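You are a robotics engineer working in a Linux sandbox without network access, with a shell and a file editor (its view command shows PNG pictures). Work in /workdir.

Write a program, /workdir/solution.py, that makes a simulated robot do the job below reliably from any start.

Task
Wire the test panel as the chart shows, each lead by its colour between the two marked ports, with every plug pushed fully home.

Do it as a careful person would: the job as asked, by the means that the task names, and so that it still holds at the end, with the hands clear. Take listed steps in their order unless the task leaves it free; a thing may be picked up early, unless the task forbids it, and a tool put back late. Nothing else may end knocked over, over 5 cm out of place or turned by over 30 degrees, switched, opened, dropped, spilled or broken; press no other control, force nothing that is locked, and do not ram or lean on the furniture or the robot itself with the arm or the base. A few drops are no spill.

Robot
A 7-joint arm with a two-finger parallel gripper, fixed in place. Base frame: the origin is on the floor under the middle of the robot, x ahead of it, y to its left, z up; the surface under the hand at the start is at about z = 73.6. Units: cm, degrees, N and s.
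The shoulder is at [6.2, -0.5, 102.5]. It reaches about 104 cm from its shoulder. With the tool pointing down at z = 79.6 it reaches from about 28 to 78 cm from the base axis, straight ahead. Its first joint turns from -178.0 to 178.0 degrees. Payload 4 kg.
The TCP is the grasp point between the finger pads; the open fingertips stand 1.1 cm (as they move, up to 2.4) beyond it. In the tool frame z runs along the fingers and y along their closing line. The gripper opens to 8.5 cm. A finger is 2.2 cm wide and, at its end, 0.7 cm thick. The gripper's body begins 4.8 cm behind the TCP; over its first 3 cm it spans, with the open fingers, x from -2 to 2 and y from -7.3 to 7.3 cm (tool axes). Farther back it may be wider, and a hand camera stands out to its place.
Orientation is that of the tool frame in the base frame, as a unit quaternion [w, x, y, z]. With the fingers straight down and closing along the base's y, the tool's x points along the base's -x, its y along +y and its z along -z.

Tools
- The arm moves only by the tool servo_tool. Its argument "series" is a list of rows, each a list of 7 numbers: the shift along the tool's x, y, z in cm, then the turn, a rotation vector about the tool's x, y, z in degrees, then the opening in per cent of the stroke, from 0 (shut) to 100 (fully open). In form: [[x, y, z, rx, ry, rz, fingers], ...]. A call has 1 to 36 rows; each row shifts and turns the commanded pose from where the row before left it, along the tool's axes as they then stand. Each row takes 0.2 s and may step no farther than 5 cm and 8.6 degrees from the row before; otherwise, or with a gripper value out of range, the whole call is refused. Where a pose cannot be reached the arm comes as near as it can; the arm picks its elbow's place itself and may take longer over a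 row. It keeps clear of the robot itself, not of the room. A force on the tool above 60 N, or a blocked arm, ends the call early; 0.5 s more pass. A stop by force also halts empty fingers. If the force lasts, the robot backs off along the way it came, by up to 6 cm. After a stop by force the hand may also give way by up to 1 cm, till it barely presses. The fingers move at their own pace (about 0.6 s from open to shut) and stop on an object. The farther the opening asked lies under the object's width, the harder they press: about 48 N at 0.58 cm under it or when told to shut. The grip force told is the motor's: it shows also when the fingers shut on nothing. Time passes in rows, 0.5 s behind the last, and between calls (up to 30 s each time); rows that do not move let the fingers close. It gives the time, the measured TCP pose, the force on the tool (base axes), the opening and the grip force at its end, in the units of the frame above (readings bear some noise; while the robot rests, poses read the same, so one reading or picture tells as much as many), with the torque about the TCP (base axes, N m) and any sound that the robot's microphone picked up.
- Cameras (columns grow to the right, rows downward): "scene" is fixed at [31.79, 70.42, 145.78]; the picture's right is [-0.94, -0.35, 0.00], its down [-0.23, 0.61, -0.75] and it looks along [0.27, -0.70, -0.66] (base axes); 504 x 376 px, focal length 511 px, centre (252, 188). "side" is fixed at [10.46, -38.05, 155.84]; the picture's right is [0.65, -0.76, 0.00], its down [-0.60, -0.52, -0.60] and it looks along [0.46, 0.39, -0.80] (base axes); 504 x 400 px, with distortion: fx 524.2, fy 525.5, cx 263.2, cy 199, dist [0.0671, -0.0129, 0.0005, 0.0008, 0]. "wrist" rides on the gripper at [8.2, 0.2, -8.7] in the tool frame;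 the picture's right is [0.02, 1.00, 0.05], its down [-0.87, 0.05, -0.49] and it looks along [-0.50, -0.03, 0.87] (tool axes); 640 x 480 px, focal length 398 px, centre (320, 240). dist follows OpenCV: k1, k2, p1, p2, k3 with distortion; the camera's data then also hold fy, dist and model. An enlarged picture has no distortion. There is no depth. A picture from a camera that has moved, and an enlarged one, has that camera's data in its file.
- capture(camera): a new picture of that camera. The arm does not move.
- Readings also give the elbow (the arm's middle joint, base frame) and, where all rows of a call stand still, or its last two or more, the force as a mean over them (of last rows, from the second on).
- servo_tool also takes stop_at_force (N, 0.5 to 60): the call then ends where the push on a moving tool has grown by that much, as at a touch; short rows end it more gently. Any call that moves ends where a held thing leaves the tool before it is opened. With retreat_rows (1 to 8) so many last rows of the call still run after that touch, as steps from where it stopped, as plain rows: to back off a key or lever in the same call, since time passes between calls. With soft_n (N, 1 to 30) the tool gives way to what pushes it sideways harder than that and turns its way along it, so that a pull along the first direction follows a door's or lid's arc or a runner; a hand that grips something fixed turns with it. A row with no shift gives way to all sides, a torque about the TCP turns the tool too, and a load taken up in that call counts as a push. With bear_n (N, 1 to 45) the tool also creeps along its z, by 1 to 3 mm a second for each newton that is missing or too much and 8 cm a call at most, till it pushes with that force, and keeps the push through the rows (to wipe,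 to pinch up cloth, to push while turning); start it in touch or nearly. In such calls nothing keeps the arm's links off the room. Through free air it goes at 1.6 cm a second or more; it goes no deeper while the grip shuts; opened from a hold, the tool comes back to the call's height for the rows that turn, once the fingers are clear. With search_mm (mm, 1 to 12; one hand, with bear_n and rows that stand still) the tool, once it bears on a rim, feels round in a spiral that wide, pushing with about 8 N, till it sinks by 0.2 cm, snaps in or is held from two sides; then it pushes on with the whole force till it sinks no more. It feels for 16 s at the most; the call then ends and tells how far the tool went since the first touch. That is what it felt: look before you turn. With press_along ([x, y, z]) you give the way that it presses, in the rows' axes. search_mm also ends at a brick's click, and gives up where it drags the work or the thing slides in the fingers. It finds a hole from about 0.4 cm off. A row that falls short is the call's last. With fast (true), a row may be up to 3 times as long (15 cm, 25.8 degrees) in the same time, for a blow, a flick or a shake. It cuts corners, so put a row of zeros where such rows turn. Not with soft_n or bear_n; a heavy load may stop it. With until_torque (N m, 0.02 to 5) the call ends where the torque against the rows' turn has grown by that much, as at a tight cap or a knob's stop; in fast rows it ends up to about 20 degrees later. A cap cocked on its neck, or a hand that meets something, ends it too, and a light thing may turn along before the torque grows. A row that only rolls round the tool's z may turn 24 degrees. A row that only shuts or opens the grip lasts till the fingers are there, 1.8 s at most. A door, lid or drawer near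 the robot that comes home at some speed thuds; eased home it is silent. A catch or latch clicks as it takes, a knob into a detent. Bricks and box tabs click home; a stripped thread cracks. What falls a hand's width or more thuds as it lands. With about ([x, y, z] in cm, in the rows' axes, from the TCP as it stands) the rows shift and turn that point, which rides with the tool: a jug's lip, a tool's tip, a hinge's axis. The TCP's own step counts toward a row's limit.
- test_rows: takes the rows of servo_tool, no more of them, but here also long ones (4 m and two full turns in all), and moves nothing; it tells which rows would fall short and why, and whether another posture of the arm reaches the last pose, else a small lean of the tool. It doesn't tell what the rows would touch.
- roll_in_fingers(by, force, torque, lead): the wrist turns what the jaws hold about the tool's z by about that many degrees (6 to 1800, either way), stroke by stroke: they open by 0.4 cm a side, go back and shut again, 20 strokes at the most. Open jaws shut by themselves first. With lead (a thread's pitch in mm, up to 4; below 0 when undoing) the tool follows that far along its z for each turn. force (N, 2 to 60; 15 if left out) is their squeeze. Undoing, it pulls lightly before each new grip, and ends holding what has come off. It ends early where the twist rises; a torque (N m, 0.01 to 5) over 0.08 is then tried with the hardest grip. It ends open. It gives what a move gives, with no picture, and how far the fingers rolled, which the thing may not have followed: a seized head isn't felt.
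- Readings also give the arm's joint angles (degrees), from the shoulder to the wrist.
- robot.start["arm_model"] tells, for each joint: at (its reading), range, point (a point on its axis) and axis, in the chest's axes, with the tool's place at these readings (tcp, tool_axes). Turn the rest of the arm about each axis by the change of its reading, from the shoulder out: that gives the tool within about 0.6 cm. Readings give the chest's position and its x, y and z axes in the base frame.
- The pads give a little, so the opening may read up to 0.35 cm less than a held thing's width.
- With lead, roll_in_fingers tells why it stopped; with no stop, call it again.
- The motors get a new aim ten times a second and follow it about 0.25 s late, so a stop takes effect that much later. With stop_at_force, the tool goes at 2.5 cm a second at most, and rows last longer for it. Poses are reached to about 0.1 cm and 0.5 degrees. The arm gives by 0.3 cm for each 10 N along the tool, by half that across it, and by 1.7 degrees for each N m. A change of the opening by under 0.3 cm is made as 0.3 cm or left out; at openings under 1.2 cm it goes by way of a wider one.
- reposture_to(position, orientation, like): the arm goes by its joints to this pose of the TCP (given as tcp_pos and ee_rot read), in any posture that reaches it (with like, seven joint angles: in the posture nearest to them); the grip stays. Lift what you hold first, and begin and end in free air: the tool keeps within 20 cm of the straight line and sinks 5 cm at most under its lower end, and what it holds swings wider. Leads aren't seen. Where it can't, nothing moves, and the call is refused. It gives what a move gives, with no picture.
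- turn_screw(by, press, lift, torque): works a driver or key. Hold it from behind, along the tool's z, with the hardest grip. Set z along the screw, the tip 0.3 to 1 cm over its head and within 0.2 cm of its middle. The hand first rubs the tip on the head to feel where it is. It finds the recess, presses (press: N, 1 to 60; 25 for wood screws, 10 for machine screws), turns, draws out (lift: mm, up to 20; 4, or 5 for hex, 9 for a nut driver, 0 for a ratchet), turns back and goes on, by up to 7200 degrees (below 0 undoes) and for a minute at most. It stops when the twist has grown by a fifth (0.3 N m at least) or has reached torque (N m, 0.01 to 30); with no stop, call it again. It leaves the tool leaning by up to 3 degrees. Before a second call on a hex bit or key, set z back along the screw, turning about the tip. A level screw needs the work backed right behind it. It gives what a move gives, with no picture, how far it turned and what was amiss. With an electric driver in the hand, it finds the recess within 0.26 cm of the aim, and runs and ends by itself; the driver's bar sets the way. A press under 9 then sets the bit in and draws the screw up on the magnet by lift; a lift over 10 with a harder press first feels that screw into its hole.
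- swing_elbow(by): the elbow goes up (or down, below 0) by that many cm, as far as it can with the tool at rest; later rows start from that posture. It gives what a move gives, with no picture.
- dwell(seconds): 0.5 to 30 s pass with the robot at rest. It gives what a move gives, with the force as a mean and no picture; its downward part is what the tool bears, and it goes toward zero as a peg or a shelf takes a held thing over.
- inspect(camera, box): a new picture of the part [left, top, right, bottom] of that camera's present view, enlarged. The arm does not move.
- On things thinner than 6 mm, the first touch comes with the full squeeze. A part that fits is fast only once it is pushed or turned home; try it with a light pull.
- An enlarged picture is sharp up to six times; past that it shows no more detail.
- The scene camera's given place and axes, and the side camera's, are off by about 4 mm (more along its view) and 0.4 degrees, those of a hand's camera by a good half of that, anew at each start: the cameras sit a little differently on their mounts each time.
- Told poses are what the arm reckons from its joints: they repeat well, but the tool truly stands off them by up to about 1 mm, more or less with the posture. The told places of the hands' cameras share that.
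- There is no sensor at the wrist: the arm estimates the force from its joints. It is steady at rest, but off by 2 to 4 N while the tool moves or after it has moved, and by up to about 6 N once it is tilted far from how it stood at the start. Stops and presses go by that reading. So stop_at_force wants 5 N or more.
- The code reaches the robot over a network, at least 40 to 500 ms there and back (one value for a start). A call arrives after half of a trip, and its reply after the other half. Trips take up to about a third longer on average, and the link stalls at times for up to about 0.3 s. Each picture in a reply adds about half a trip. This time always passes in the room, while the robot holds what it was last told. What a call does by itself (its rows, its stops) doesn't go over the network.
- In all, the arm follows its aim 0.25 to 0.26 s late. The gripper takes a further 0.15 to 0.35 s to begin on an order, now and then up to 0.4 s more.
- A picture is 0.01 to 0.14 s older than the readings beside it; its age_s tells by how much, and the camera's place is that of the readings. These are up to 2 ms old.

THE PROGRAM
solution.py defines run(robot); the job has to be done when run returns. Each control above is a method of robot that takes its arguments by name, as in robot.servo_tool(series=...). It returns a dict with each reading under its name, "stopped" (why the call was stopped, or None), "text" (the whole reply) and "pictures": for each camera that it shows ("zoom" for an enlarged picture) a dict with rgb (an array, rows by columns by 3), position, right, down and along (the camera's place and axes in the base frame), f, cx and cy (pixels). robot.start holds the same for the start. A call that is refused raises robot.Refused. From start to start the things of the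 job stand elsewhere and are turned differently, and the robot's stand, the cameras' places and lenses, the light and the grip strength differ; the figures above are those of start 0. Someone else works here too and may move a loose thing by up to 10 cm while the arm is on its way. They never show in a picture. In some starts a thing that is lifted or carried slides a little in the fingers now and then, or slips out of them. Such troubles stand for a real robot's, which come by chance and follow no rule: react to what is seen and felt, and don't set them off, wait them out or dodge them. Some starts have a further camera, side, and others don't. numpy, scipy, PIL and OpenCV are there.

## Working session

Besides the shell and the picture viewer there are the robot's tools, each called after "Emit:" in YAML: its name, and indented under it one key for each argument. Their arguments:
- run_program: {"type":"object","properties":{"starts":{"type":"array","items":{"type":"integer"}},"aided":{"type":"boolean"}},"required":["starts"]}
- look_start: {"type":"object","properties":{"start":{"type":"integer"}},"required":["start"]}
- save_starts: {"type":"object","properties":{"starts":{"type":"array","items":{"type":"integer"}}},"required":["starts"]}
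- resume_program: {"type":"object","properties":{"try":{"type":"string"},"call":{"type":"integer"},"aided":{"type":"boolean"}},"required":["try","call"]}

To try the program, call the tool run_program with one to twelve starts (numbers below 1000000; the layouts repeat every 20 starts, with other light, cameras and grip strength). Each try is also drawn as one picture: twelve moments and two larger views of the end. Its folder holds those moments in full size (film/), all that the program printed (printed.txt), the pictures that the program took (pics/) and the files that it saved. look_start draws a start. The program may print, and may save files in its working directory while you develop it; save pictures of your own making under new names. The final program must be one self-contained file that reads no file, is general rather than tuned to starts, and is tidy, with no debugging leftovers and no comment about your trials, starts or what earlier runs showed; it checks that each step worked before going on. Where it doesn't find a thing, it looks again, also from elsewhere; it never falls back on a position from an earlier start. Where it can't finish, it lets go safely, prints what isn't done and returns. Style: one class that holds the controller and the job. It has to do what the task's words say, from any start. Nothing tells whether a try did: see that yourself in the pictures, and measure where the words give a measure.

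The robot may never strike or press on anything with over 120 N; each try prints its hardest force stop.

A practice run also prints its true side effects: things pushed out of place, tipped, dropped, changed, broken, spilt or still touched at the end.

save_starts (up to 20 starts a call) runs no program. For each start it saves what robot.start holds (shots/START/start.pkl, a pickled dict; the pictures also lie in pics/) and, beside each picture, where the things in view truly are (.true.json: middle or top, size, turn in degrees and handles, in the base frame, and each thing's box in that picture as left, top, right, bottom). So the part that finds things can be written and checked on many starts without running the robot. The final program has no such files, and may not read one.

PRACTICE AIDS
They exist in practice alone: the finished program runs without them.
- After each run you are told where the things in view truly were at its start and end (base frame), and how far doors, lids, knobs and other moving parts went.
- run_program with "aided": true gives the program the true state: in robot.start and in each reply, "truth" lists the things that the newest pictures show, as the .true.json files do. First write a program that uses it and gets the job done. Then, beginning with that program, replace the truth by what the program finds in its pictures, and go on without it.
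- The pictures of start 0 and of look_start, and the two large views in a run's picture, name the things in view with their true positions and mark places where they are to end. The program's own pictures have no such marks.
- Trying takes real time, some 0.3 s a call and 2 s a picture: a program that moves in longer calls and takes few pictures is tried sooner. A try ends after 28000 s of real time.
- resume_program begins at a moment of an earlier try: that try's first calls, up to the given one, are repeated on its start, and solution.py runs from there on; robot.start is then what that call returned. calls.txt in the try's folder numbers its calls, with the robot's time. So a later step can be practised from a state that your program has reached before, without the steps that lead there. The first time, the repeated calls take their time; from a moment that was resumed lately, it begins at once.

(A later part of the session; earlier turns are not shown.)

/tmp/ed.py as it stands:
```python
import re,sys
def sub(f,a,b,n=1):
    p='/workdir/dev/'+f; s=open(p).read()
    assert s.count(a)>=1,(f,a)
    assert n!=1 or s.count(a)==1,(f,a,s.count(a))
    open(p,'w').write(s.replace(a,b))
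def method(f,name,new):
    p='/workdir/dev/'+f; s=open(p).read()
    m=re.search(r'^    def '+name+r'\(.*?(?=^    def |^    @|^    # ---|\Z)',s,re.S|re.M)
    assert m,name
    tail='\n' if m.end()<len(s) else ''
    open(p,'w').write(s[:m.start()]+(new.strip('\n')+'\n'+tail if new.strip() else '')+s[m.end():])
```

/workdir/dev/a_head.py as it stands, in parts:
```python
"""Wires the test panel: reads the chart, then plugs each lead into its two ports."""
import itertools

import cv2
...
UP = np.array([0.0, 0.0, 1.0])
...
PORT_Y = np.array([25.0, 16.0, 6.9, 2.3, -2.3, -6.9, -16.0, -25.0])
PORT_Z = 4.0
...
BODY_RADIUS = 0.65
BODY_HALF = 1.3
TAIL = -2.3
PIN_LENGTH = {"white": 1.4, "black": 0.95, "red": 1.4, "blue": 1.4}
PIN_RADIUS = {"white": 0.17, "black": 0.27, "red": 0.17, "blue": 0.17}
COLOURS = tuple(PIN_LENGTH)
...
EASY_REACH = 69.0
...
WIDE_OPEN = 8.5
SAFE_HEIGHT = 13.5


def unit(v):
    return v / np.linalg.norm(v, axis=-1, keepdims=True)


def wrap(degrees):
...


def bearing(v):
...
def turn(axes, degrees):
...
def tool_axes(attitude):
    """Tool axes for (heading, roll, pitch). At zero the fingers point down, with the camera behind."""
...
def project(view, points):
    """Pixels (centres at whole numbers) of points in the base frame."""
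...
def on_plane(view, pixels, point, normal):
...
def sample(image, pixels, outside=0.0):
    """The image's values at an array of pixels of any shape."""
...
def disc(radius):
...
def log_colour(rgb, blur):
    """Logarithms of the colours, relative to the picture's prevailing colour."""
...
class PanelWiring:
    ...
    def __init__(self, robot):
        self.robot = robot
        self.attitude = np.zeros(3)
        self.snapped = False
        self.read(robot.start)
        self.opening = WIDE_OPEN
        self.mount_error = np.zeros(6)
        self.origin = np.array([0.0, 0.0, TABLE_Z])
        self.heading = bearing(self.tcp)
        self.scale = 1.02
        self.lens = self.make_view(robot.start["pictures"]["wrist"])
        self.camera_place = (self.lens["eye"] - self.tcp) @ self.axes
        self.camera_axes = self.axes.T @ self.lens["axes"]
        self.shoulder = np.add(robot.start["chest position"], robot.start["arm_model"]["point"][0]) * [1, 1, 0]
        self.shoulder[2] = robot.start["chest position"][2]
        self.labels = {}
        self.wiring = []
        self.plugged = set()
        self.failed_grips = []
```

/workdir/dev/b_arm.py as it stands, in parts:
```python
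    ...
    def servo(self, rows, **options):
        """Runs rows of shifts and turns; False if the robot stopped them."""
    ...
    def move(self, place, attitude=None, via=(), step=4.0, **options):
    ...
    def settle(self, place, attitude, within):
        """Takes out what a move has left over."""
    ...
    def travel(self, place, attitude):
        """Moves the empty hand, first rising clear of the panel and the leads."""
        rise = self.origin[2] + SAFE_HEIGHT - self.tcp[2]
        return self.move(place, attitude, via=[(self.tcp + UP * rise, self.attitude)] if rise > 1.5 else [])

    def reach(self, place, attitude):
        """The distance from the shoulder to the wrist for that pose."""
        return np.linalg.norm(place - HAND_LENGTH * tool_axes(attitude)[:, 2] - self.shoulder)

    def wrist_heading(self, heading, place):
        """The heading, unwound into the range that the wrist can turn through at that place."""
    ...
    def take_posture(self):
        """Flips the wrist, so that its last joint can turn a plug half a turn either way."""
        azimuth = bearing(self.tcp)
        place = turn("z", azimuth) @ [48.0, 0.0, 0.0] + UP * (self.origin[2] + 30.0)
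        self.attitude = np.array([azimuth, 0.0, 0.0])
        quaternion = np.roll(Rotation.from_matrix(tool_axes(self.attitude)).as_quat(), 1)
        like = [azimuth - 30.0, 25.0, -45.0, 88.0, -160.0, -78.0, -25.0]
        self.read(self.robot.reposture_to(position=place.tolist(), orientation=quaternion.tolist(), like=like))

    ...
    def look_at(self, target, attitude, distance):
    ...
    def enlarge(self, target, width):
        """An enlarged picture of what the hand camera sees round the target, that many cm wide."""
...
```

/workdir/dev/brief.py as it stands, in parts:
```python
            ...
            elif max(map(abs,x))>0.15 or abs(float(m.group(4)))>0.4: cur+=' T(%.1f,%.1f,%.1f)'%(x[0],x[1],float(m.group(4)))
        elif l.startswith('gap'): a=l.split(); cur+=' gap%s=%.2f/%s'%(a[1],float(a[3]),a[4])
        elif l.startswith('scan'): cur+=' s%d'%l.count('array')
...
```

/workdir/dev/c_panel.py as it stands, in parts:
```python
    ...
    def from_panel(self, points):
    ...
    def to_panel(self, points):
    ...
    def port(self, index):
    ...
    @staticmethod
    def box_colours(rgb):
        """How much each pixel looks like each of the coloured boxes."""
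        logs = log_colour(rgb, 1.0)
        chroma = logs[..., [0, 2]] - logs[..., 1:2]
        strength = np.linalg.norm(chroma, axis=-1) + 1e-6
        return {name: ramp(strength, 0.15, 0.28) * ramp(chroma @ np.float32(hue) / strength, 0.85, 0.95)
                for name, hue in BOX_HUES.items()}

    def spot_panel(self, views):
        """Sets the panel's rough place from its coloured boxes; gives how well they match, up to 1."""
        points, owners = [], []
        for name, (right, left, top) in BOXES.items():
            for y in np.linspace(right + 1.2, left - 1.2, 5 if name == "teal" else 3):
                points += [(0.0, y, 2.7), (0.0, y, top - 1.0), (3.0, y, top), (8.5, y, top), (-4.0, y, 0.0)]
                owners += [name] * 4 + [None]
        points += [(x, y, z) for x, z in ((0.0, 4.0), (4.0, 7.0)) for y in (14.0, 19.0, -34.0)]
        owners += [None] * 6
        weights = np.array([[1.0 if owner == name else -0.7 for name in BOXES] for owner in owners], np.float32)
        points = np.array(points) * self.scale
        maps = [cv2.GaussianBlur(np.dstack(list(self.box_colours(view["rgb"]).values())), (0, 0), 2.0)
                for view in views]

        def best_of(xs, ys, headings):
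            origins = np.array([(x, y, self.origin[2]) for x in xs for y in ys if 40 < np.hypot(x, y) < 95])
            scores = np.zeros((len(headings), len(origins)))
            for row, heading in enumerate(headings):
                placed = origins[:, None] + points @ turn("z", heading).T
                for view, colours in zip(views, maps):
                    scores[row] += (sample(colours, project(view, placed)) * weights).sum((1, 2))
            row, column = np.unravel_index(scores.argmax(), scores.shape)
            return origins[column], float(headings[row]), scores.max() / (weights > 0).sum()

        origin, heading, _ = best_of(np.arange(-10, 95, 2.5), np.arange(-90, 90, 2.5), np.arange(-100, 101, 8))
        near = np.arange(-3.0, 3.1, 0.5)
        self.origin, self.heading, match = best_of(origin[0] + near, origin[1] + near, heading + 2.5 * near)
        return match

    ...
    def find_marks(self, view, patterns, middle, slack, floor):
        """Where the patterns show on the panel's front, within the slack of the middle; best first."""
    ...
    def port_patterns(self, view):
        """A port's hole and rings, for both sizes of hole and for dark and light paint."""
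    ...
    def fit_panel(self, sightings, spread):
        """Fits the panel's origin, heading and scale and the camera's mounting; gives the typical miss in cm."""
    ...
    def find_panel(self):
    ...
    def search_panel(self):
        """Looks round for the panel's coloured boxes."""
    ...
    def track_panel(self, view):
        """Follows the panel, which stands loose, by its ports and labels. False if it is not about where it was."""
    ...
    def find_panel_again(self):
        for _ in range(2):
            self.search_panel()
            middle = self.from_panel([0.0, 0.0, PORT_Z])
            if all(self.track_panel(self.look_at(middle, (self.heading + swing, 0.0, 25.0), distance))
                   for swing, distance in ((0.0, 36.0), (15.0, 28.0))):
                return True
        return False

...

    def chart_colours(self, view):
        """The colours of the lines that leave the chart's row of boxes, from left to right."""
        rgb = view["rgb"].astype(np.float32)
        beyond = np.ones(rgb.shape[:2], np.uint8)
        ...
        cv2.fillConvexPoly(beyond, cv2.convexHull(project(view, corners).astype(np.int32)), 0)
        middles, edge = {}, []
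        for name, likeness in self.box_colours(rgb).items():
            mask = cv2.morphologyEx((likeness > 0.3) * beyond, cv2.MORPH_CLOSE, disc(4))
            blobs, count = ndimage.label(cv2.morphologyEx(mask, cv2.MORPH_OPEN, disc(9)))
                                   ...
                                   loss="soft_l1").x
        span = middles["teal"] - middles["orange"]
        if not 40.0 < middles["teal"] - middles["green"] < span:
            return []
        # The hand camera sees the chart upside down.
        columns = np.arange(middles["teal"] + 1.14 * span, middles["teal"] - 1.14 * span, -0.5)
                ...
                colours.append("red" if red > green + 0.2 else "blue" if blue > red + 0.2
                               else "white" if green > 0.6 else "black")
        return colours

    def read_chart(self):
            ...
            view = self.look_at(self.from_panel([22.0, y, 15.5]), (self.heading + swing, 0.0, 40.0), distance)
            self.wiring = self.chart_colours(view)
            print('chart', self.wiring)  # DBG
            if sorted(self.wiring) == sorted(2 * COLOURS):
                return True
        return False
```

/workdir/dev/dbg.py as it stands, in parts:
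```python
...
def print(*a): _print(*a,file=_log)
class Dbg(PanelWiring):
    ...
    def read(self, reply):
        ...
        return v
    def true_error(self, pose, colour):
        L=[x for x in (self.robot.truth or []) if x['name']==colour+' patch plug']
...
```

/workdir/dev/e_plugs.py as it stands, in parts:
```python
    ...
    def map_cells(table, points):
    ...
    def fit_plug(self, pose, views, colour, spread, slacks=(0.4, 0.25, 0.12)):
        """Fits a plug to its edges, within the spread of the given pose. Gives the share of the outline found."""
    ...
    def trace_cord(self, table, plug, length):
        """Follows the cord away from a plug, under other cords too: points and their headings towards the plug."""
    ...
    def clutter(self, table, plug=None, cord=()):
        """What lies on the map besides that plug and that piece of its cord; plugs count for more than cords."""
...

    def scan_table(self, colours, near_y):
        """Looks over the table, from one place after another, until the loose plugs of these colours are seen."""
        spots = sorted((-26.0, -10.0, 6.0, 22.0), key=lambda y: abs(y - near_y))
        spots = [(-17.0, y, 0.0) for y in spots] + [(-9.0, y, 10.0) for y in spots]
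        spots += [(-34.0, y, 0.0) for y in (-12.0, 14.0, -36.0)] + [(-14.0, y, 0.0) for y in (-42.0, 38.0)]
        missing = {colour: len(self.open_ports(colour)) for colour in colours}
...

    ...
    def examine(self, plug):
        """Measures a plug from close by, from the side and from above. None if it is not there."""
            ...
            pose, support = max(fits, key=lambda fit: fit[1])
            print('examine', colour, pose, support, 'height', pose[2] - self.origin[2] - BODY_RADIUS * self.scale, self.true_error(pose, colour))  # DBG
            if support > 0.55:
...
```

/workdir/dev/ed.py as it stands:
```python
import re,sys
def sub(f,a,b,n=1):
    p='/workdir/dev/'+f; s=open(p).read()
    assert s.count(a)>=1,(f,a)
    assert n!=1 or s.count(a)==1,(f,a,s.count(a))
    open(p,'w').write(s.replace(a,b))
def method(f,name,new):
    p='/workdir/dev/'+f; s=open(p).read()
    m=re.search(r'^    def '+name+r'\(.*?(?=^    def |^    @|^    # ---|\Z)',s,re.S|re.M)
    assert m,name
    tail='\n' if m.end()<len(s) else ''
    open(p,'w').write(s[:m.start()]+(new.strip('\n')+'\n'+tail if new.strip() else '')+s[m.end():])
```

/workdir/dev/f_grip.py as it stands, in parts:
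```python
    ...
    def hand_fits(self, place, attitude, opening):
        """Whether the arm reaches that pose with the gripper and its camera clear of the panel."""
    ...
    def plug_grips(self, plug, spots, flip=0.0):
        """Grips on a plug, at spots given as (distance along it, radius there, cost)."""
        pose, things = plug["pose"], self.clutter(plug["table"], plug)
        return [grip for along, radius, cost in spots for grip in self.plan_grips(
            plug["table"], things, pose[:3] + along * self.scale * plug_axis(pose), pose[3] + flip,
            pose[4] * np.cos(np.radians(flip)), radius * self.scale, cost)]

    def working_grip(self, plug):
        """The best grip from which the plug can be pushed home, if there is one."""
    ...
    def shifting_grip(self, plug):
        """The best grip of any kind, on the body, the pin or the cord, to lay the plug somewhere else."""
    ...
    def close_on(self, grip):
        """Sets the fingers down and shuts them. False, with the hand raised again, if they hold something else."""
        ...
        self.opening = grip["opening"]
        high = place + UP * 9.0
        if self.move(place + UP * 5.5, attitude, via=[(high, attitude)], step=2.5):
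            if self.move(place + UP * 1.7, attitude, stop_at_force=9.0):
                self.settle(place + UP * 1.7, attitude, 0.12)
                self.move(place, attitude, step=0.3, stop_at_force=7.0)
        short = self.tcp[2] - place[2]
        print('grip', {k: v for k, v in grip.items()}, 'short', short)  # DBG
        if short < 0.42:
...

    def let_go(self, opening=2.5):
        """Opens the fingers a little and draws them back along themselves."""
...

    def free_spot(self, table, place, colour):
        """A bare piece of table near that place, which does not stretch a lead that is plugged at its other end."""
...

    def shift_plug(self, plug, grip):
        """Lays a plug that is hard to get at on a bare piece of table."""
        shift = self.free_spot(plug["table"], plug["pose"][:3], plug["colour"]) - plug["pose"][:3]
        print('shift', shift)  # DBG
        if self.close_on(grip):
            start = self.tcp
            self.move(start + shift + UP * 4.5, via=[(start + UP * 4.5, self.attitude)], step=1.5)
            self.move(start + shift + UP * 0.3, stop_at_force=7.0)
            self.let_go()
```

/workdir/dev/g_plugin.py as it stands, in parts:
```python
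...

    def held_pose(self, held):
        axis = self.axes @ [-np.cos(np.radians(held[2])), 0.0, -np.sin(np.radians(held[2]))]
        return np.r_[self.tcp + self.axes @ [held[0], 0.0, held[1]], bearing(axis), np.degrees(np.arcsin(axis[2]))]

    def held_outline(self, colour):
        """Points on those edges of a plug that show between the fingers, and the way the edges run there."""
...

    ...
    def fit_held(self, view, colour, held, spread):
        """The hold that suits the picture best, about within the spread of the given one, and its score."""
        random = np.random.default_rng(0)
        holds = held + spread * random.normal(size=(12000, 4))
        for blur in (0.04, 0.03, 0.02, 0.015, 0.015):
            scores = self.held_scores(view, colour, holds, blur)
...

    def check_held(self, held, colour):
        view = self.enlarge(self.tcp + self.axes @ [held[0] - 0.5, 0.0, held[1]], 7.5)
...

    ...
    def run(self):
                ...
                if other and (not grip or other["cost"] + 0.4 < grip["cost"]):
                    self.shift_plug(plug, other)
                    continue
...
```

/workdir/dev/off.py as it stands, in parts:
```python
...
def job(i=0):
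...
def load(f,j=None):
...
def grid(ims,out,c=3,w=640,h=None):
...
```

```bash
cd /workdir && python3 - <<'E'
import re
s=open('/workdir/dev/g_plugin.py').read()
keep=s[s.index('    def held_outline'):s.index('    def check_held')]
new='''
    # ------------------------------------------------------------------ the plug in the hand

    def holding(self):
        return abs(self.gap - 2 * BODY_RADIUS * self.scale) < 0.25

'''+keep.replace('''"""The hold that suits the picture best, about within the spread of the given one, and its score."""''','''"""The hold that suits the picture best, about within the spread of the given one, and its score.

        A hold is the middle of the plug's body in the tool frame, then the rise of its pin against the tool.
        """''')+'''    def check_held(self, view, colour, held):
        """The hold as the picture shows it, in case the plug has slid. None if no such plug shows."""
        steady, steady_score = self.fit_held(view, colour, held, np.array([0.08, 0.04, 0.04, 1.0]))
        slid, slid_score = self.fit_held(view, colour, held, np.array([0.6, 0.04, 0.35, 14.0]))
        print('  # fit', steady - held, round(steady_score, 2), slid - held, round(slid_score, 2))  # DBG
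        if slid_score > steady_score + 0.025: print('SLID%d' % view['n'], (slid - held).round(1))  # DBG
        if max(steady_score, slid_score) < 0.42:
            print('NOHELD%d' % view['n'])  # DBG
            return None
        return slid if slid_score > steady_score + 0.025 else steady

    def put_down(self):
        """Lays whatever the fingers hold on the table before the panel."""
        if self.opening == 0.0 and self.gap > 0.03:
            x, y, _ = self.to_panel(self.tcp)
            place = self.from_panel([min(x, -12.0), 0.8 * y, 0.0])
            place -= unit((place - self.shoulder) * [1, 1, 0]) * max(self.reach(place, (0, 0, 0)) - 66.0, 0.0)
            self.move(self.tcp - turn("z", self.heading)[:, 0] * np.clip(x + 7.0, 0.0, 4.0), stop_at_force=15.0)
            self.move(place + UP * 8.0, (self.attitude[0], 0.0, 0.0), stop_at_force=TUG)
            self.move(self.tcp * [1, 1, 0] + UP * (self.origin[2] + 2.7), stop_at_force=7.0)
        self.let_go()

    # ------------------------------------------------------------------ plugging in

    def home_pose(self, index, held):
        """The hand's pose with the held plug fully home. The hand rolls about the plug to reach a far port."""
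        body = self.from_panel([-BODY_HALF, PORT_Y[index], PORT_Z])
        side = np.sign(wrap(bearing(body - self.shoulder) - self.heading))
        for roll in range(0, 38, 2):
            attitude = np.array([self.heading, side * roll, -held[3]])
            place = body - tool_axes(attitude) @ held[:3]
            if self.reach(place, attitude) < EASY_REACH + roll / 20:
                break
        return place, attitude

    def ready_pose(self, index, held, clearance):
        """The hand's pose with the pin's tip that far before the port."""
        home, attitude = self.home_pose(index, held)
        return home - turn("z", self.heading)[:, 0] * (PIN_LENGTH[self.wiring[index]] * self.scale + clearance), attitude

    def carry(self, index, held):
        """Lifts the plug over the other leads and lowers it before its port. Stops if the cord catches."""
        ready, attitude = self.ready_pose(index, held, 1.1)
        back = -turn("z", self.heading)[:, 0]
        level = UP * (self.origin[2] + 11.5)
        above = ready * [1, 1, 0] + level + back
        lifted = self.tcp * [1, 1, 0] + level + back * max(self.to_panel(self.tcp)[0] + 11.0, 0.0)
        trail = 13.0 if len(self.open_ports(self.wiring[index])) == 2 else 5.0  # keeps a loose end off the panel
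        via = [(self.tcp + UP * 2.5, self.attitude), (lifted + 2.0 * unit(above - lifted), self.attitude),
               (above + trail * back, attitude)]
        return (self.move(above, attitude, via=via, step=2.5, stop_at_force=TUG) and self.holding()
                and self.move(ready, attitude, step=1.0, stop_at_force=TUG) and self.holding())

    def take_aim(self, index, held):
        """Looks between the fingers at the plug and its port. Gives the hold; None if the plug can't go in so."""
        for _ in range(3):
            view = self.enlarge(self.tcp + self.axes @ (held[:3] - [0.8, 0.0, 0.0]), 8.5)
            seen = self.check_held(view, self.wiring[index], held)
            if seen is None or not self.hand_fits(*self.ready_pose(index, seen, -0.7), self.gap):
                print('UNFIT')  # DBG
                return None
            print('held', self.wiring[index], view['n'], seen, self.true_error(self.held_pose(seen), self.wiring[index]))  # DBG
            moved, held = np.abs(seen - held) @ [1.0, 0.0, 1.0, 0.05] > 0.5, seen
            if not moved:
                break
            self.move(*self.ready_pose(index, held, 1.1), step=0.5, stop_at_force=TUG)
        rings = [ring[5:-5, 5:-5] for ring in self.port_patterns(view)]
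        marks = self.find_marks(dict(view, gap=WIDE_OPEN), rings, (PORT_Y[index], PORT_Z), 0.45, 0.5)
        print('  # port', index, [(m['place'] - (PORT_Y[index], PORT_Z), m['score']) for m in marks])  # DBG
        if not marks:
            print('NOPORT%d' % view['n'])  # DBG
            return None
        self.fit_panel([(view, (0.0, PORT_Y[index], PORT_Z), marks[0]["pixel"])], [0.2, 0.2, 0.01, 0.0, 0.0, 0.0])
        return held

    def press(self, index, held):
        """Pushes the plug in by small steps until it snaps home. False if its pin stands on the port's rim."""
        home, _ = self.home_pose(index, held)
        inward = turn("z", self.heading)[:, 0]
        for _ in range(20):
            snapped_before = self.snapped
            self.servo([[*(0.2 * inward @ self.axes), 0.0, 0.0, 0.0], np.zeros(6), np.zeros(6)])
            short, push = (home - self.tcp) @ inward, -self.force @ inward
            print('  push', self.wiring[index], index, (self.tcp - home) @ turn('z', self.heading), round(push, 1), self.snapped)  # DBG
            on_rim = short > PIN_LENGTH[self.wiring[index]] * self.scale - 0.35 and push > 9.0
            if snapped_before or on_rim or short < -0.6 or push > 42.0 or not self.holding():
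                break
        self.move(self.tcp - inward * (np.clip(push / 20.0, 0.0, 1.5) + 0.6 * on_rim), step=0.3)
        return not on_rim

    def insert(self, index, held):
        """Feeds the pin into the port, a little higher or lower if it catches, and pushes the plug home."""
        self.snapped = False
        for offset in (0.0, -0.15, 0.15, -0.3, 0.3):
            start, attitude = self.ready_pose(index, held, 0.4)
            start += offset * tool_axes(attitude)[:, 2]
            self.move(start, attitude, step=0.5)
            self.settle(start, attitude, 0.08)
            stroke = PIN_LENGTH[self.wiring[index]] * self.scale + 0.2
            self.move(self.tcp + turn("z", self.heading)[:, 0] * stroke, step=0.15, stop_at_force=8.0)
            if not self.holding():
                return False
            if self.press(index, held):
                return True
        return False

    def plug_in(self, plug, grip):
        index = min(self.open_ports(plug["colour"]), key=lambda port: abs(PORT_Y[port]))
        if not self.close_on(grip):
            return
        held = np.r_[(plug["pose"][:3] - self.tcp) @ self.axes * [1, 0, 1], plug["pose"][4] - self.attitude[2]]
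        held = self.take_aim(index, held) if self.carry(index, held) else None
        if held is not None and self.insert(index, held):
            self.let_go()
        else:
            print('FAIL', self.gap, self.stopped)  # DBG
            self.put_down()
        self.check_port(index)

    def gap_at_port(self, index):
        """How far the plug in that port stands out from fully home, in cm; None if there is no plug."""
        view = self.look_at(self.port(index), (self.heading, 0.0, 12.0), 22.0)
        if not self.track_panel(view) and self.find_panel_again():
            view = self.look_at(self.port(index), (self.heading, 0.0, 12.0), 22.0)
        fits = [self.fit_plug(np.r_[self.from_panel([-BODY_HALF - out, PORT_Y[index], PORT_Z]), self.heading, 0.0],
                              [view], self.wiring[index], [0.5, 0.5, 0.01, 4.0, 0.5]) for out in (0.0, 0.5, 1.0)]
        pose, support = max(fits, key=lambda fit: fit[1])
        x, y, _ = self.to_panel(pose[:3])
        print('gap', index, self.wiring[index], round(-(x + BODY_HALF) * self.scale, 3), round(support, 2), y - PORT_Y[index], self.true_error(pose, self.wiring[index]))  # DBG
        return -(x + BODY_HALF) * self.scale if support > 0.4 and abs(y - PORT_Y[index]) < 0.3 else None

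    def reseat(self, index, gap):
        """Takes a plug that stands out of its port by its rear end and pushes it on."""
        held = np.array([-0.8, 0.0, 1.7, 0.0])
        home, attitude = self.home_pose(index, held)
        self.snapped = False
        if self.close_on({"place": home - gap * turn("z", self.heading)[:, 0], "attitude": attitude, "opening": 2.8,
                          "width": 2 * BODY_RADIUS * self.scale, "point": self.port(index)}):
            self.press(index, held)
            self.let_go()

    def check_port(self, index):
        """Looks whether a plug sits in the port, and pushes it on if it is not fully home."""
        gap = self.gap_at_port(index)
        for _ in range(2):
            if gap is not None and gap > HOME_GAP:
                self.reseat(index, gap)
                gap = self.gap_at_port(index)
        self.plugged.pop(index, None)
        if gap is not None:
            self.plugged[index] = gap

    # ------------------------------------------------------------------ the job

    def open_ports(self, colour):
        return [index for index, wanted in enumerate(self.wiring) if wanted == colour and index not in self.plugged]

    def under_loop(self, plug, colour):
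        """Whether the plug lies where the lead of that colour hangs once it is plugged in."""
        left, right = PORT_Y[np.array(self.wiring) == colour]
        x, y, _ = self.to_panel(plug["pose"][:3])
        return right - 2.0 < y < left + 2.0 and x > -10.0 - 0.5 * (left - right)

    def lies_under_another(self, colour, plugs):
        """Whether another cord cuts this lead's picture in two."""
        ends = [plug for plug in plugs if plug["colour"] == colour]
        table = ends[0]["table"]
        lead = cv2.morphologyEx(table[colour] + 1 - table["seen"], cv2.MORPH_CLOSE, disc(1))
        pieces = ndimage.maximum_filter(ndimage.label(lead > 0.5, np.ones((3, 3)))[0], 7).astype(np.float32)
        return len({float(sample(pieces, np.round(self.map_cells(table, end["pose"][:3])))) for end in ends}) > 1

    def next_plug(self):
        """The loose plug to take next: that of a lead already begun, else the one least likely to cause a tangle."""
        wanted = [colour for colour in COLOURS if self.open_ports(colour)]
        begun = [colour for colour in wanted if len(self.open_ports(colour)) == 1 and self.setbacks[colour] < 4]
        plugs = self.scan_table(begun or wanted)
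        if not plugs:
            self.setbacks.update(2 * (begun or wanted))

        def effort(plug):
            colour, grip = plug["colour"], self.working_grip(plug)
            return (0.5 * (min(grip["cost"], 1.5) if grip else 1.5) + 3.0 * max(0.85 - plug["support"], 0.0)
                    + 0.2 * COLOURS.index(colour) + 0.4 * max(self.setbacks[colour] - 2, 0)
                    + 1.0 * self.lies_under_another(colour, plugs)
                    + 0.6 * sum(self.under_loop(other, colour) for other in plugs if other["colour"] != colour)
                    + 0.6 * any(self.under_loop(plug, done) for done in COLOURS if done not in wanted))

        print('efforts', [round(effort(p), 2) for p in plugs])  # DBG
        return min(plugs, key=effort, default=None)

    def work_on(self, plug):
        """Plugs it in, or first lays it where the fingers can get at it."""
        grip = self.working_grip(plug)
        other = self.shifting_grip(plug) if not grip or grip["cost"] > 0.6 else None
        if other and (not grip or other["cost"] + 0.3 + 0.2 * self.setbacks[plug["colour"]] < grip["cost"]):
            self.shift_plug(plug, other)
        elif grip:
            self.plug_in(plug, grip)

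    def wire_panel(self):
        for _ in range(MAX_ROUNDS):
            print('=== round', _, sorted(self.plugged), 'call', self.robot.calls)  # DBG
            if _ > 17: break  # DBG
            count, plug = len(self.plugged), self.next_plug()
            if plug:
                colour, plug = plug["colour"], self.examine(plug)
                if plug:
                    self.work_on(plug)
                self.setbacks[colour] = 0 if len(self.plugged) > count else self.setbacks[colour] + 1
            if self.finished():
                for index in range(len(PORT_Y)):
                    self.check_port(index)
                if self.finished():
                    return

    def finished(self):
        """Whether every lead is either plugged in or given up."""
        return all(not self.open_ports(colour) or self.setbacks[colour] > MAX_SETBACKS for colour in COLOURS)

    def run(self):
        try:
            if not self.find_panel():
                print("Not done: the test panel was not found.")
            elif not self.read_chart():
                print("Not done: the chart could not be read.")
            else:
                self.wire_panel()
            self.look_at(self.from_panel([-8, 0, 0]), (self.heading, 0, 10), 42)  # DBG
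            self.take_posture()
        except self.robot.Refused as refusal:
            print(f"Stopped, as the robot refused a move: {refusal}")
            self.put_down()
        print('END', sorted(self.plugged))  # DBG
        for index, colour in enumerate(self.wiring):
            if self.plugged.get(index, np.inf) > HOME_GAP:
                print(f"Not done: no {colour} plug is fully home in port {index + 1} from the left.")
'''
open('/workdir/dev/g_plugin.py','w').write(new)
E
cat > /tmp/e.py <<'E'
from ed import *
sub('a_head.py','import itertools\n','import collections\nimport itertools\n')
sub('a_head.py','SAFE_HEIGHT = 13.5\n','''SAFE_HEIGHT = 13.5

TUG = 10.0  # N: a cord that pulls harder than this is caught
HOME_GAP = 0.09  # cm: a plug that stands out farther is not home
MAX_ROUNDS = 50
MAX_SETBACKS = 12
''')
sub('a_head.py','{"white": 1.4, "black": 0.95, "red": 1.4, "blue": 1.4}','{"white": 1.4, "red": 1.4, "black": 0.95, "blue": 1.4}')
sub('a_head.py','{"white": 0.17, "black": 0.27, "red": 0.17, "blue": 0.17}','{"white": 0.17, "red": 0.17, "black": 0.27, "blue": 0.17}')
sub('a_head.py','''        self.plugged = set()
        self.failed_grips = []
''','''        self.plugged = {}  # how far the plug stands out, for each port that has one
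        self.failed_grips = []
        self.setbacks = collections.Counter()
''')
sub('b_arm.py','''        rise = self.origin[2] + SAFE_HEIGHT - self.tcp[2]
        return self.move(place, attitude, via=[(self.tcp + UP * rise, self.attitude)] if rise > 1.5 else [])
''','''        rise = self.origin[2] + SAFE_HEIGHT - self.tcp[2]
        if rise > 1.5:
            self.move(self.tcp + UP * rise)
        if not -85.0 < self.joints[2] < -10.0 or self.joints[5] > 0.0:
            print('POSTURE')  # DBG
            self.take_posture()
        return self.move(place, attitude)
''')
sub('b_arm.py','"""Flips the wrist, so that its last joint can turn a plug half a turn either way."""','"""Draws the hand back, with the elbow to the right and the wrist so that it can turn a plug either way."""')
sub('b_arm.py','azimuth = bearing(self.tcp)\n','azimuth = bearing(self.tcp)\n')
sub('e_plugs.py','def scan_table(self, colours, near_y):','def scan_table(self, colours):')
sub('e_plugs.py','''        spots = sorted((-26.0, -10.0, 6.0, 22.0), key=lambda y: abs(y - near_y))
        spots = [(-17.0, y, 0.0) for y in spots] + [(-9.0, y, 10.0) for y in spots]
''','''        spots = [(x, y, pitch) for x, pitch in ((-17.0, 0.0), (-9.0, 10.0)) for y in (-10.0, 6.0, -26.0, 22.0)]
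''')
sub('e_plugs.py','''            print('examine', colour, pose,''','''            resting = self.origin[2] + self.scale * (BODY_RADIUS + 1.15 * abs(np.sin(np.radians(pose[4]))))
            if pose[2] < resting + 0.25:
                pose, support = self.fit_plug(pose + np.r_[sight * (resting - pose[2]) / sight[2], 0.0, 0.0], views,
                                              colour, [0.5, 0.5, 0.003, 8.0, 2.0], (0.15, 0.1))
            print('examine', colour, pose,''')
sub('e_plugs.py','''                pose, support = self.fit_plug(pose + np.r_[sight * (resting - pose[2]) / sight[2], 0.0, 0.0], views,
                                              colour, [0.5, 0.5, 0.003, 8.0, 2.0], (0.15, 0.1))
''','''                pose[:3] += sight * (resting - pose[2]) / sight[2]
''')
sub('e_plugs.py','''    def scan_table(''','''    def covered(self, plug):
        """Whether another cord lies on the plug."""
        table, pose = plug["table"], plug["pose"]
        core = np.array([[(t, share * (0.4 if t > -BODY_HALF else 0.15), 0.0) for share in (-1, -0.5, 0, 0.5, 1)]
                         for t in np.arange(TAIL, BODY_HALF - 0.2, 0.1)])
        core = pose[:3] + self.scale * core @ turn("ZY", pose[3:5] * [1, -1]).T
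        cells = self.map_cells(table, on_plane(table["view"], project(table["view"], core), table["corner"], UP))
        return any(np.sum(sample(table[colour], cells).mean(1) > 0.55) >= 2
                   for colour in COLOURS if colour != plug["colour"])

    def scan_table(''')
sub('f_grip.py','''        pose, things = plug["pose"], self.clutter(plug["table"], plug)
''','''        pose, things, burden = plug["pose"], self.clutter(plug["table"], plug), 1.0 * self.covered(plug)
''')
sub('f_grip.py','radius * self.scale, cost)]','radius * self.scale, cost + burden)]')
sub('f_grip.py','''        high = place + UP * 9.0
        if self.move(place + UP * 5.5, attitude, via=[(high, attitude)], step=2.5):
            if self.move(place + UP * 1.7, attitude, stop_at_force=9.0):
                self.settle(place + UP * 1.7, attitude, 0.12)
''','''        up = turn("ZX", attitude[:2]) @ UP
        if self.move(place + up * 7.0, attitude, via=[(place + up * 9.5, attitude)], step=2.5):
            if self.move(place + up * 1.7, attitude, stop_at_force=9.0):
                self.settle(place + up * 1.7, attitude, 0.12)
''')
sub('f_grip.py',"{k: v for k, v in grip.items()}","{'cost': 0, **grip}")
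method('f_grip.py','free_spot','''
    def free_shift(self, plug, grip):
        """A shift to a bare piece of table, across as little as may be, that does not stretch a half-plugged lead."""
        table, place = plug["table"], plug["pose"][:3]
        things = self.clutter(table, plug, self.trace_cord(table, plug, 18.0))
        room = cv2.distanceTransform(np.uint8(things < 0.2), cv2.DIST_L2, 3) * table["cell"]
        room = np.minimum(room, 4.5) * (0.6 + 0.4 * table["seen"])
        shifts = np.array([turn("z", angle)[:, 0] * length for angle in range(0, 360, 15) for length in range(5, 14)])
        spots = place + shifts
        costs = 0.12 * np.linalg.norm(shifts, axis=1) - sample(room, self.map_cells(table, spots))
        costs += 1.0 * (sample(things, self.map_cells(table, np.linspace(place + 0.3 * shifts, spots, 40))) > 0.2).any(0)
        for ends in (spots, grip["point"] + shifts):
            x = self.to_panel(ends)[:, 0]
            costs += 0.5 * (np.maximum(x + 13.0, 0.0) + np.maximum(-32.0 - x, 0.0))
        costs += [50.0 * (not self.hand_fits(grip["place"] + shift, grip["attitude"], 2.5)) for shift in shifts]
        if np.linalg.norm(grip["point"] - place) > 3.0:  # a cord can only pull
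            costs += 6.0 * np.maximum(0.6 - unit(shifts) @ unit(grip["point"] - place), 0.0)
        for index in self.plugged:
            if self.wiring[index] == plug["colour"]:
                anchor = self.from_panel([-5.0, PORT_Y[index], 0.0])
                allowed = max(np.linalg.norm(place - anchor) - 1.0, 17.0)
                costs += 3.0 * np.maximum(np.linalg.norm(spots - anchor, axis=1) - allowed, 0.0)
        return shifts[costs.argmin()]
''')
method('f_grip.py','shift_plug','''
    def shift_plug(self, plug, grip):
        """Lays a plug that is hard to get at on a bare piece of table."""
        shift = self.free_shift(plug, grip)
        print('shift', (shift @ turn('z', self.heading))[:2].round(), round(np.linalg.norm(grip['point'] - plug['pose'][:3])), 'covered' * self.covered(plug))  # DBG
        if self.close_on(grip):
            start = self.tcp
            self.move(start + shift + UP * 6.0, via=[(start + 0.2 * shift + UP * 6.0, self.attitude)], stop_at_force=TUG)
            self.move(self.tcp * [1, 1, 0] + UP * (self.origin[2] + 2.7), stop_at_force=7.0)
            self.let_go()
''')
sub('c_panel.py','''        for _ in range(2):
            self.search_panel()
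            middle''','''        for attempt in range(3):
            if attempt:
                self.search_panel()
            middle''')
sub('dbg.py','''    def true_error(''','''    def held_pose(self, held):
        axis = self.axes @ [-np.cos(np.radians(held[3])), 0.0, -np.sin(np.radians(held[3]))]
        return np.r_[self.tcp + self.axes @ held[:3], bearing(axis), np.degrees(np.arcsin(axis[2]))]
    def true_error(''')
# chart
sub('c_panel.py','''    def box_colours(rgb):
        """How much each pixel looks like each of the coloured boxes."""
        logs = log_colour(rgb, 1.0)
''','''    def box_colours(logs):
        """How much each pixel looks like each of the coloured boxes, from its colour against a neutral one."""
''')
sub('c_panel.py','''        maps = [cv2.GaussianBlur(np.dstack(list(self.box_colours(view["rgb"]).values())), (0, 0), 2.0)
                for view in views]
''','''        maps = [self.box_colours(log_colour(view["rgb"], 1.0)) for view in views]
        maps = [cv2.GaussianBlur(np.dstack(list(colours.values())), (0, 0), 2.0) for colours in maps]
''')
sub('c_panel.py','''        middles, edge = {}, []
        for name, likeness in self.box_colours(rgb).items():
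''','''        logs = log_colour(rgb, 1.0)
        light = rgb.min(-1)
        paper = np.median(logs[light >= np.percentile(light, 92)], axis=0)
        middles, edge = {}, []
        for name, likeness in self.box_colours(logs - paper).items():
''')
sub('c_panel.py','''            self.wiring = self.chart_colours(view)
            print('chart', self.wiring)  # DBG
            if sorted(self.wiring) == sorted(2 * COLOURS):
''','''            colours = self.chart_colours(view)
            print('chart', colours)  # DBG
            if sorted(colours) == sorted(2 * COLOURS):
                self.wiring = colours
''')
E
./py /tmp/e.py; cat > dev/charts.py <<'E'
from off import *
bad=[]; n=0
for d in sorted(sum([glob.glob(f'runs/{a}_*') for a in sys.argv[1:]],[])):
    for l in open(d+'/log.txt'):
        if l.startswith('  view'): k=int(l.split()[1])
        if l.startswith('chart'):
            j=job(int(d.split('start')[1])); v=load(f'{d}/v{k:03d}.pkl',j); c=j.chart_colours(v); n+=1
            if c!='black white white black blue red red blue'.split():
                print(d,k,c); rgb=v['rgb'].astype(np.float32); logs=log_colour(rgb,1.0); light=rgb.min(-1)
                b=j.box_colours(logs-np.median(logs[light>=np.percentile(light,92)],axis=0))
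                bad+=[v['rgb'],np.uint8(255*np.dstack([b['orange'],b['green'],b['teal']]))]
print(n,'views')
if bad: grid(bad[:12],'v/m.jpg',4,400)
E
./py dev/charts.py 008 009
```

```text
runs/008_start0 11 []
runs/008_start0 12 ['black', 'black', 'white', 'white', 'blue']
runs/008_start0 13 []
runs/009_start0 11 ['black', 'white', 'white', 'white']
runs/009_start0 12 ['black', 'black', 'white', 'blue']
runs/009_start0 13 []
runs/009_start2 11 []
runs/009_start2 12 []
runs/009_start2 13 []
runs/009_start2 14 []
16 views
```

View /workdir/v/m.jpg

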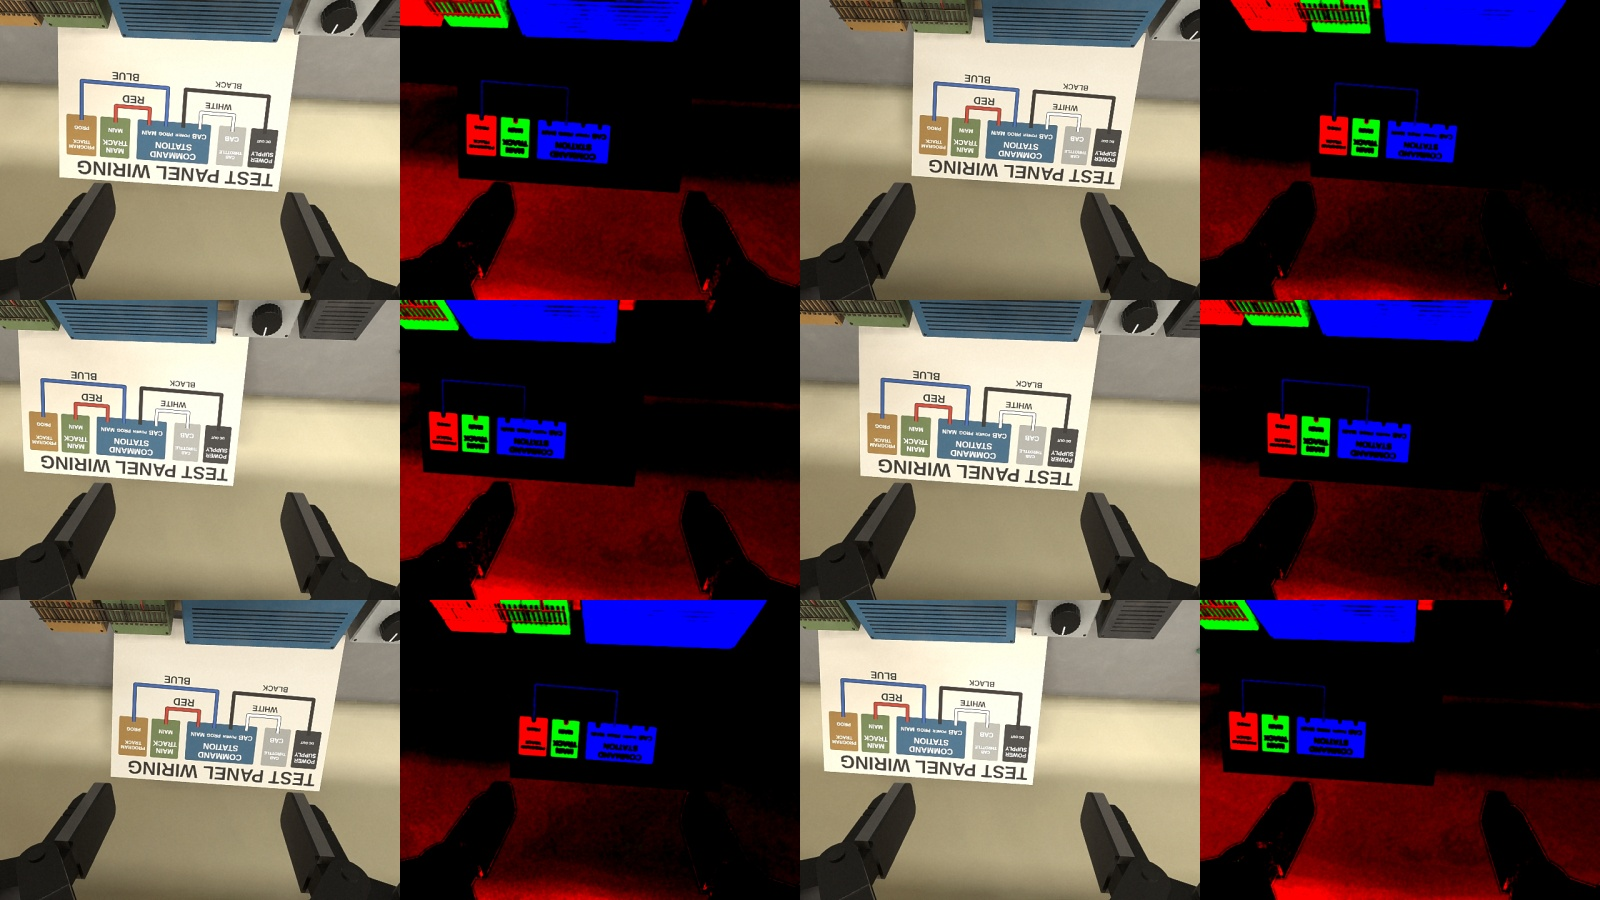

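```bash
cd /workdir && cat > /tmp/e.py <<'E'
from ed import *
s=open('/workdir/dev/c_panel.py').read()
a=s.index('    def chart_colours'); b=s.index('        # The hand camera sees the chart upside down.')
s=s[:a]+'''    def chart_boxes(self, rgb):
        """The pixels of the teal, green and orange boxes as they are drawn in a row on the chart."""
        logs, light = log_colour(rgb, 1.0), rgb.min(-1)
        paper = np.median(logs[light >= np.percentile(light, 92)], axis=0)
        choices = []
        for likeness in self.box_colours(logs - paper).values():
            mask = cv2.morphologyEx(np.uint8(likeness > 0.3), cv2.MORPH_CLOSE, disc(4))
            blobs, count = ndimage.label(cv2.morphologyEx(mask, cv2.MORPH_OPEN, disc(9)))
            cut_off = np.r_[blobs[0], blobs[-1]]
            choices.append([np.argwhere(blobs == label) for label in range(1, count + 1) if label not in cut_off])
        for boxes in itertools.product(*choices):
            teal, green, orange = (box.mean(0) for box in boxes)
            span = teal[1] - orange[1]
            if (np.linalg.norm(0.36 * teal + 0.64 * orange - green) < 0.08 * span
                    and all(0.08 < len(box) / span ** 2 < 0.6 for box in boxes)):
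                return boxes
        return None

    def chart_colours(self, view):
        """The colours of the lines that leave the chart's row of boxes, from left to right."""
        rgb = view["rgb"].astype(np.float32)
        boxes = self.chart_boxes(rgb)
        if not boxes:
            return []
        rows, columns = np.concatenate([box[np.unique(box[:, 1], return_index=True)[1][8:-8]] for box in boxes]).T
        slope, row = least_squares(lambda line: np.polyval(line, columns) - rows, [0.0, np.median(rows)],
                                   loss="soft_l1").x
        middle = boxes[0][:, 1].mean()
        span = middle - boxes[2][:, 1].mean()
'''+s[b:].replace('middles["teal"]','middle')
open('/workdir/dev/c_panel.py','w').write(s)
E
./py /tmp/e.py; ./py dev/charts.py 008 009; ./mk full; python3 -m pyflakes solution.py 2>&1 | head
```

```text
runs/008_start3 11 []
runs/008_start9 11 []
runs/009_start2 13 ['white', 'white', 'black', 'blue', 'red', 'red', 'blue']
runs/009_start2 14 []
runs/009_start3 11 []
runs/009_start9 11 []
16 views
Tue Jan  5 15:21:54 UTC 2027
python3.13: No module named pyflakes
```

View /workdir/v/m.jpg

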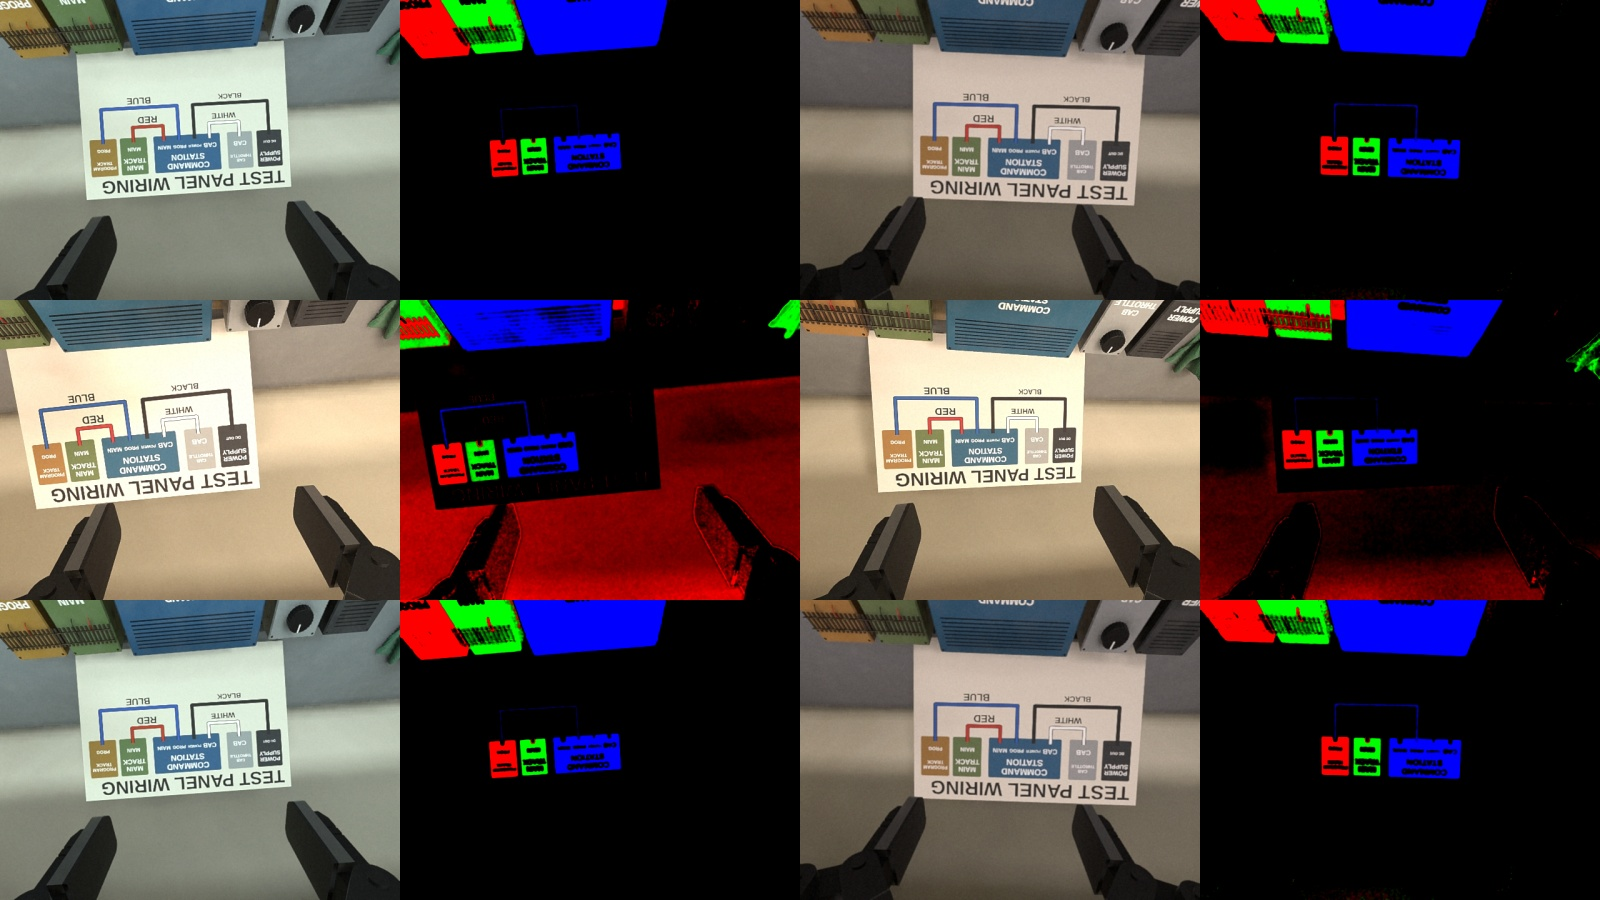

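```bash
cd /workdir && cat > /tmp/e.py <<'E'
from ed import *
sub('c_panel.py','''cv2.MORPH_CLOSE, disc(4))
            blobs, count = ndimage.label(cv2.morphologyEx(mask, cv2.MORPH_OPEN, disc(9)))''','''cv2.MORPH_CLOSE, disc(5))
            blobs, count = ndimage.label(ndimage.binary_opening(ndimage.binary_fill_holes(mask), disc(8)))''')
sub('c_panel.py','middle + 1.14 * span','middle + 1.2 * span')
E
./py /tmp/e.py; ./py dev/charts.py 008 009; cat > /tmp/c.py <<'E'
from off import *
j=job(3); v=load('runs/009_start3/v011.pkl',j); rgb=v['rgb'].astype(np.float32)
logs, light = log_colour(rgb, 1.0), rgb.min(-1)
paper = np.median(logs[light >= np.percentile(light, 92)], axis=0)
for n,l in j.box_colours(logs-paper).items():
    mask = cv2.morphologyEx(np.uint8(l > 0.3), cv2.MORPH_CLOSE, disc(5))
    b,c=ndimage.label(ndimage.binary_opening(ndimage.binary_fill_holes(mask), disc(8)))
    print(n,[(np.argwhere(b==k).mean(0),(b==k).sum()) for k in range(1,c+1)])
E
./py /tmp/c.py
```

```text
runs/009_start2 14 ['white', 'black', 'white', 'white', 'black', 'blue', 'red', 'red', 'blue']
16 views
teal [(array([ 38.926, 303.034]), 17930), (array([245.227, 299.16 ]), 5946)]
green [(array([ 40.678, 139.376]), 8173), (array([250.986, 213.533]), 2290)]
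orange [(array([49.378, 48.741]), 7735), (array([254.18 , 165.133]), 2444)]
```

```bash
cd /workdir && cat > /tmp/e.py <<'E'
from ed import *
sub('c_panel.py','''else "black")
        return colours''','''else "black")
        return colours[-len(PORT_Y):]''')
E
./py /tmp/e.py; ./py dev/charts.py 008 009; sed -i "s/elif l.startswith('gap'): a=l.split(); cur+=' gap%s=%.2f\/%s'%(a\[1\],float(a\[3\]),a\[4\])/elif l.startswith('gap'): a=l.split(); cur+=' ok'+a[1] if -0.15<float(a[3])<0.03 and float(a[4])>0.75 else ' gap%s=%.2f\/%s'%(a[1],float(a[3]),a[4])/" dev/brief.py; ./mk full
```

```text
16 views
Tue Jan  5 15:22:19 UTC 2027
```

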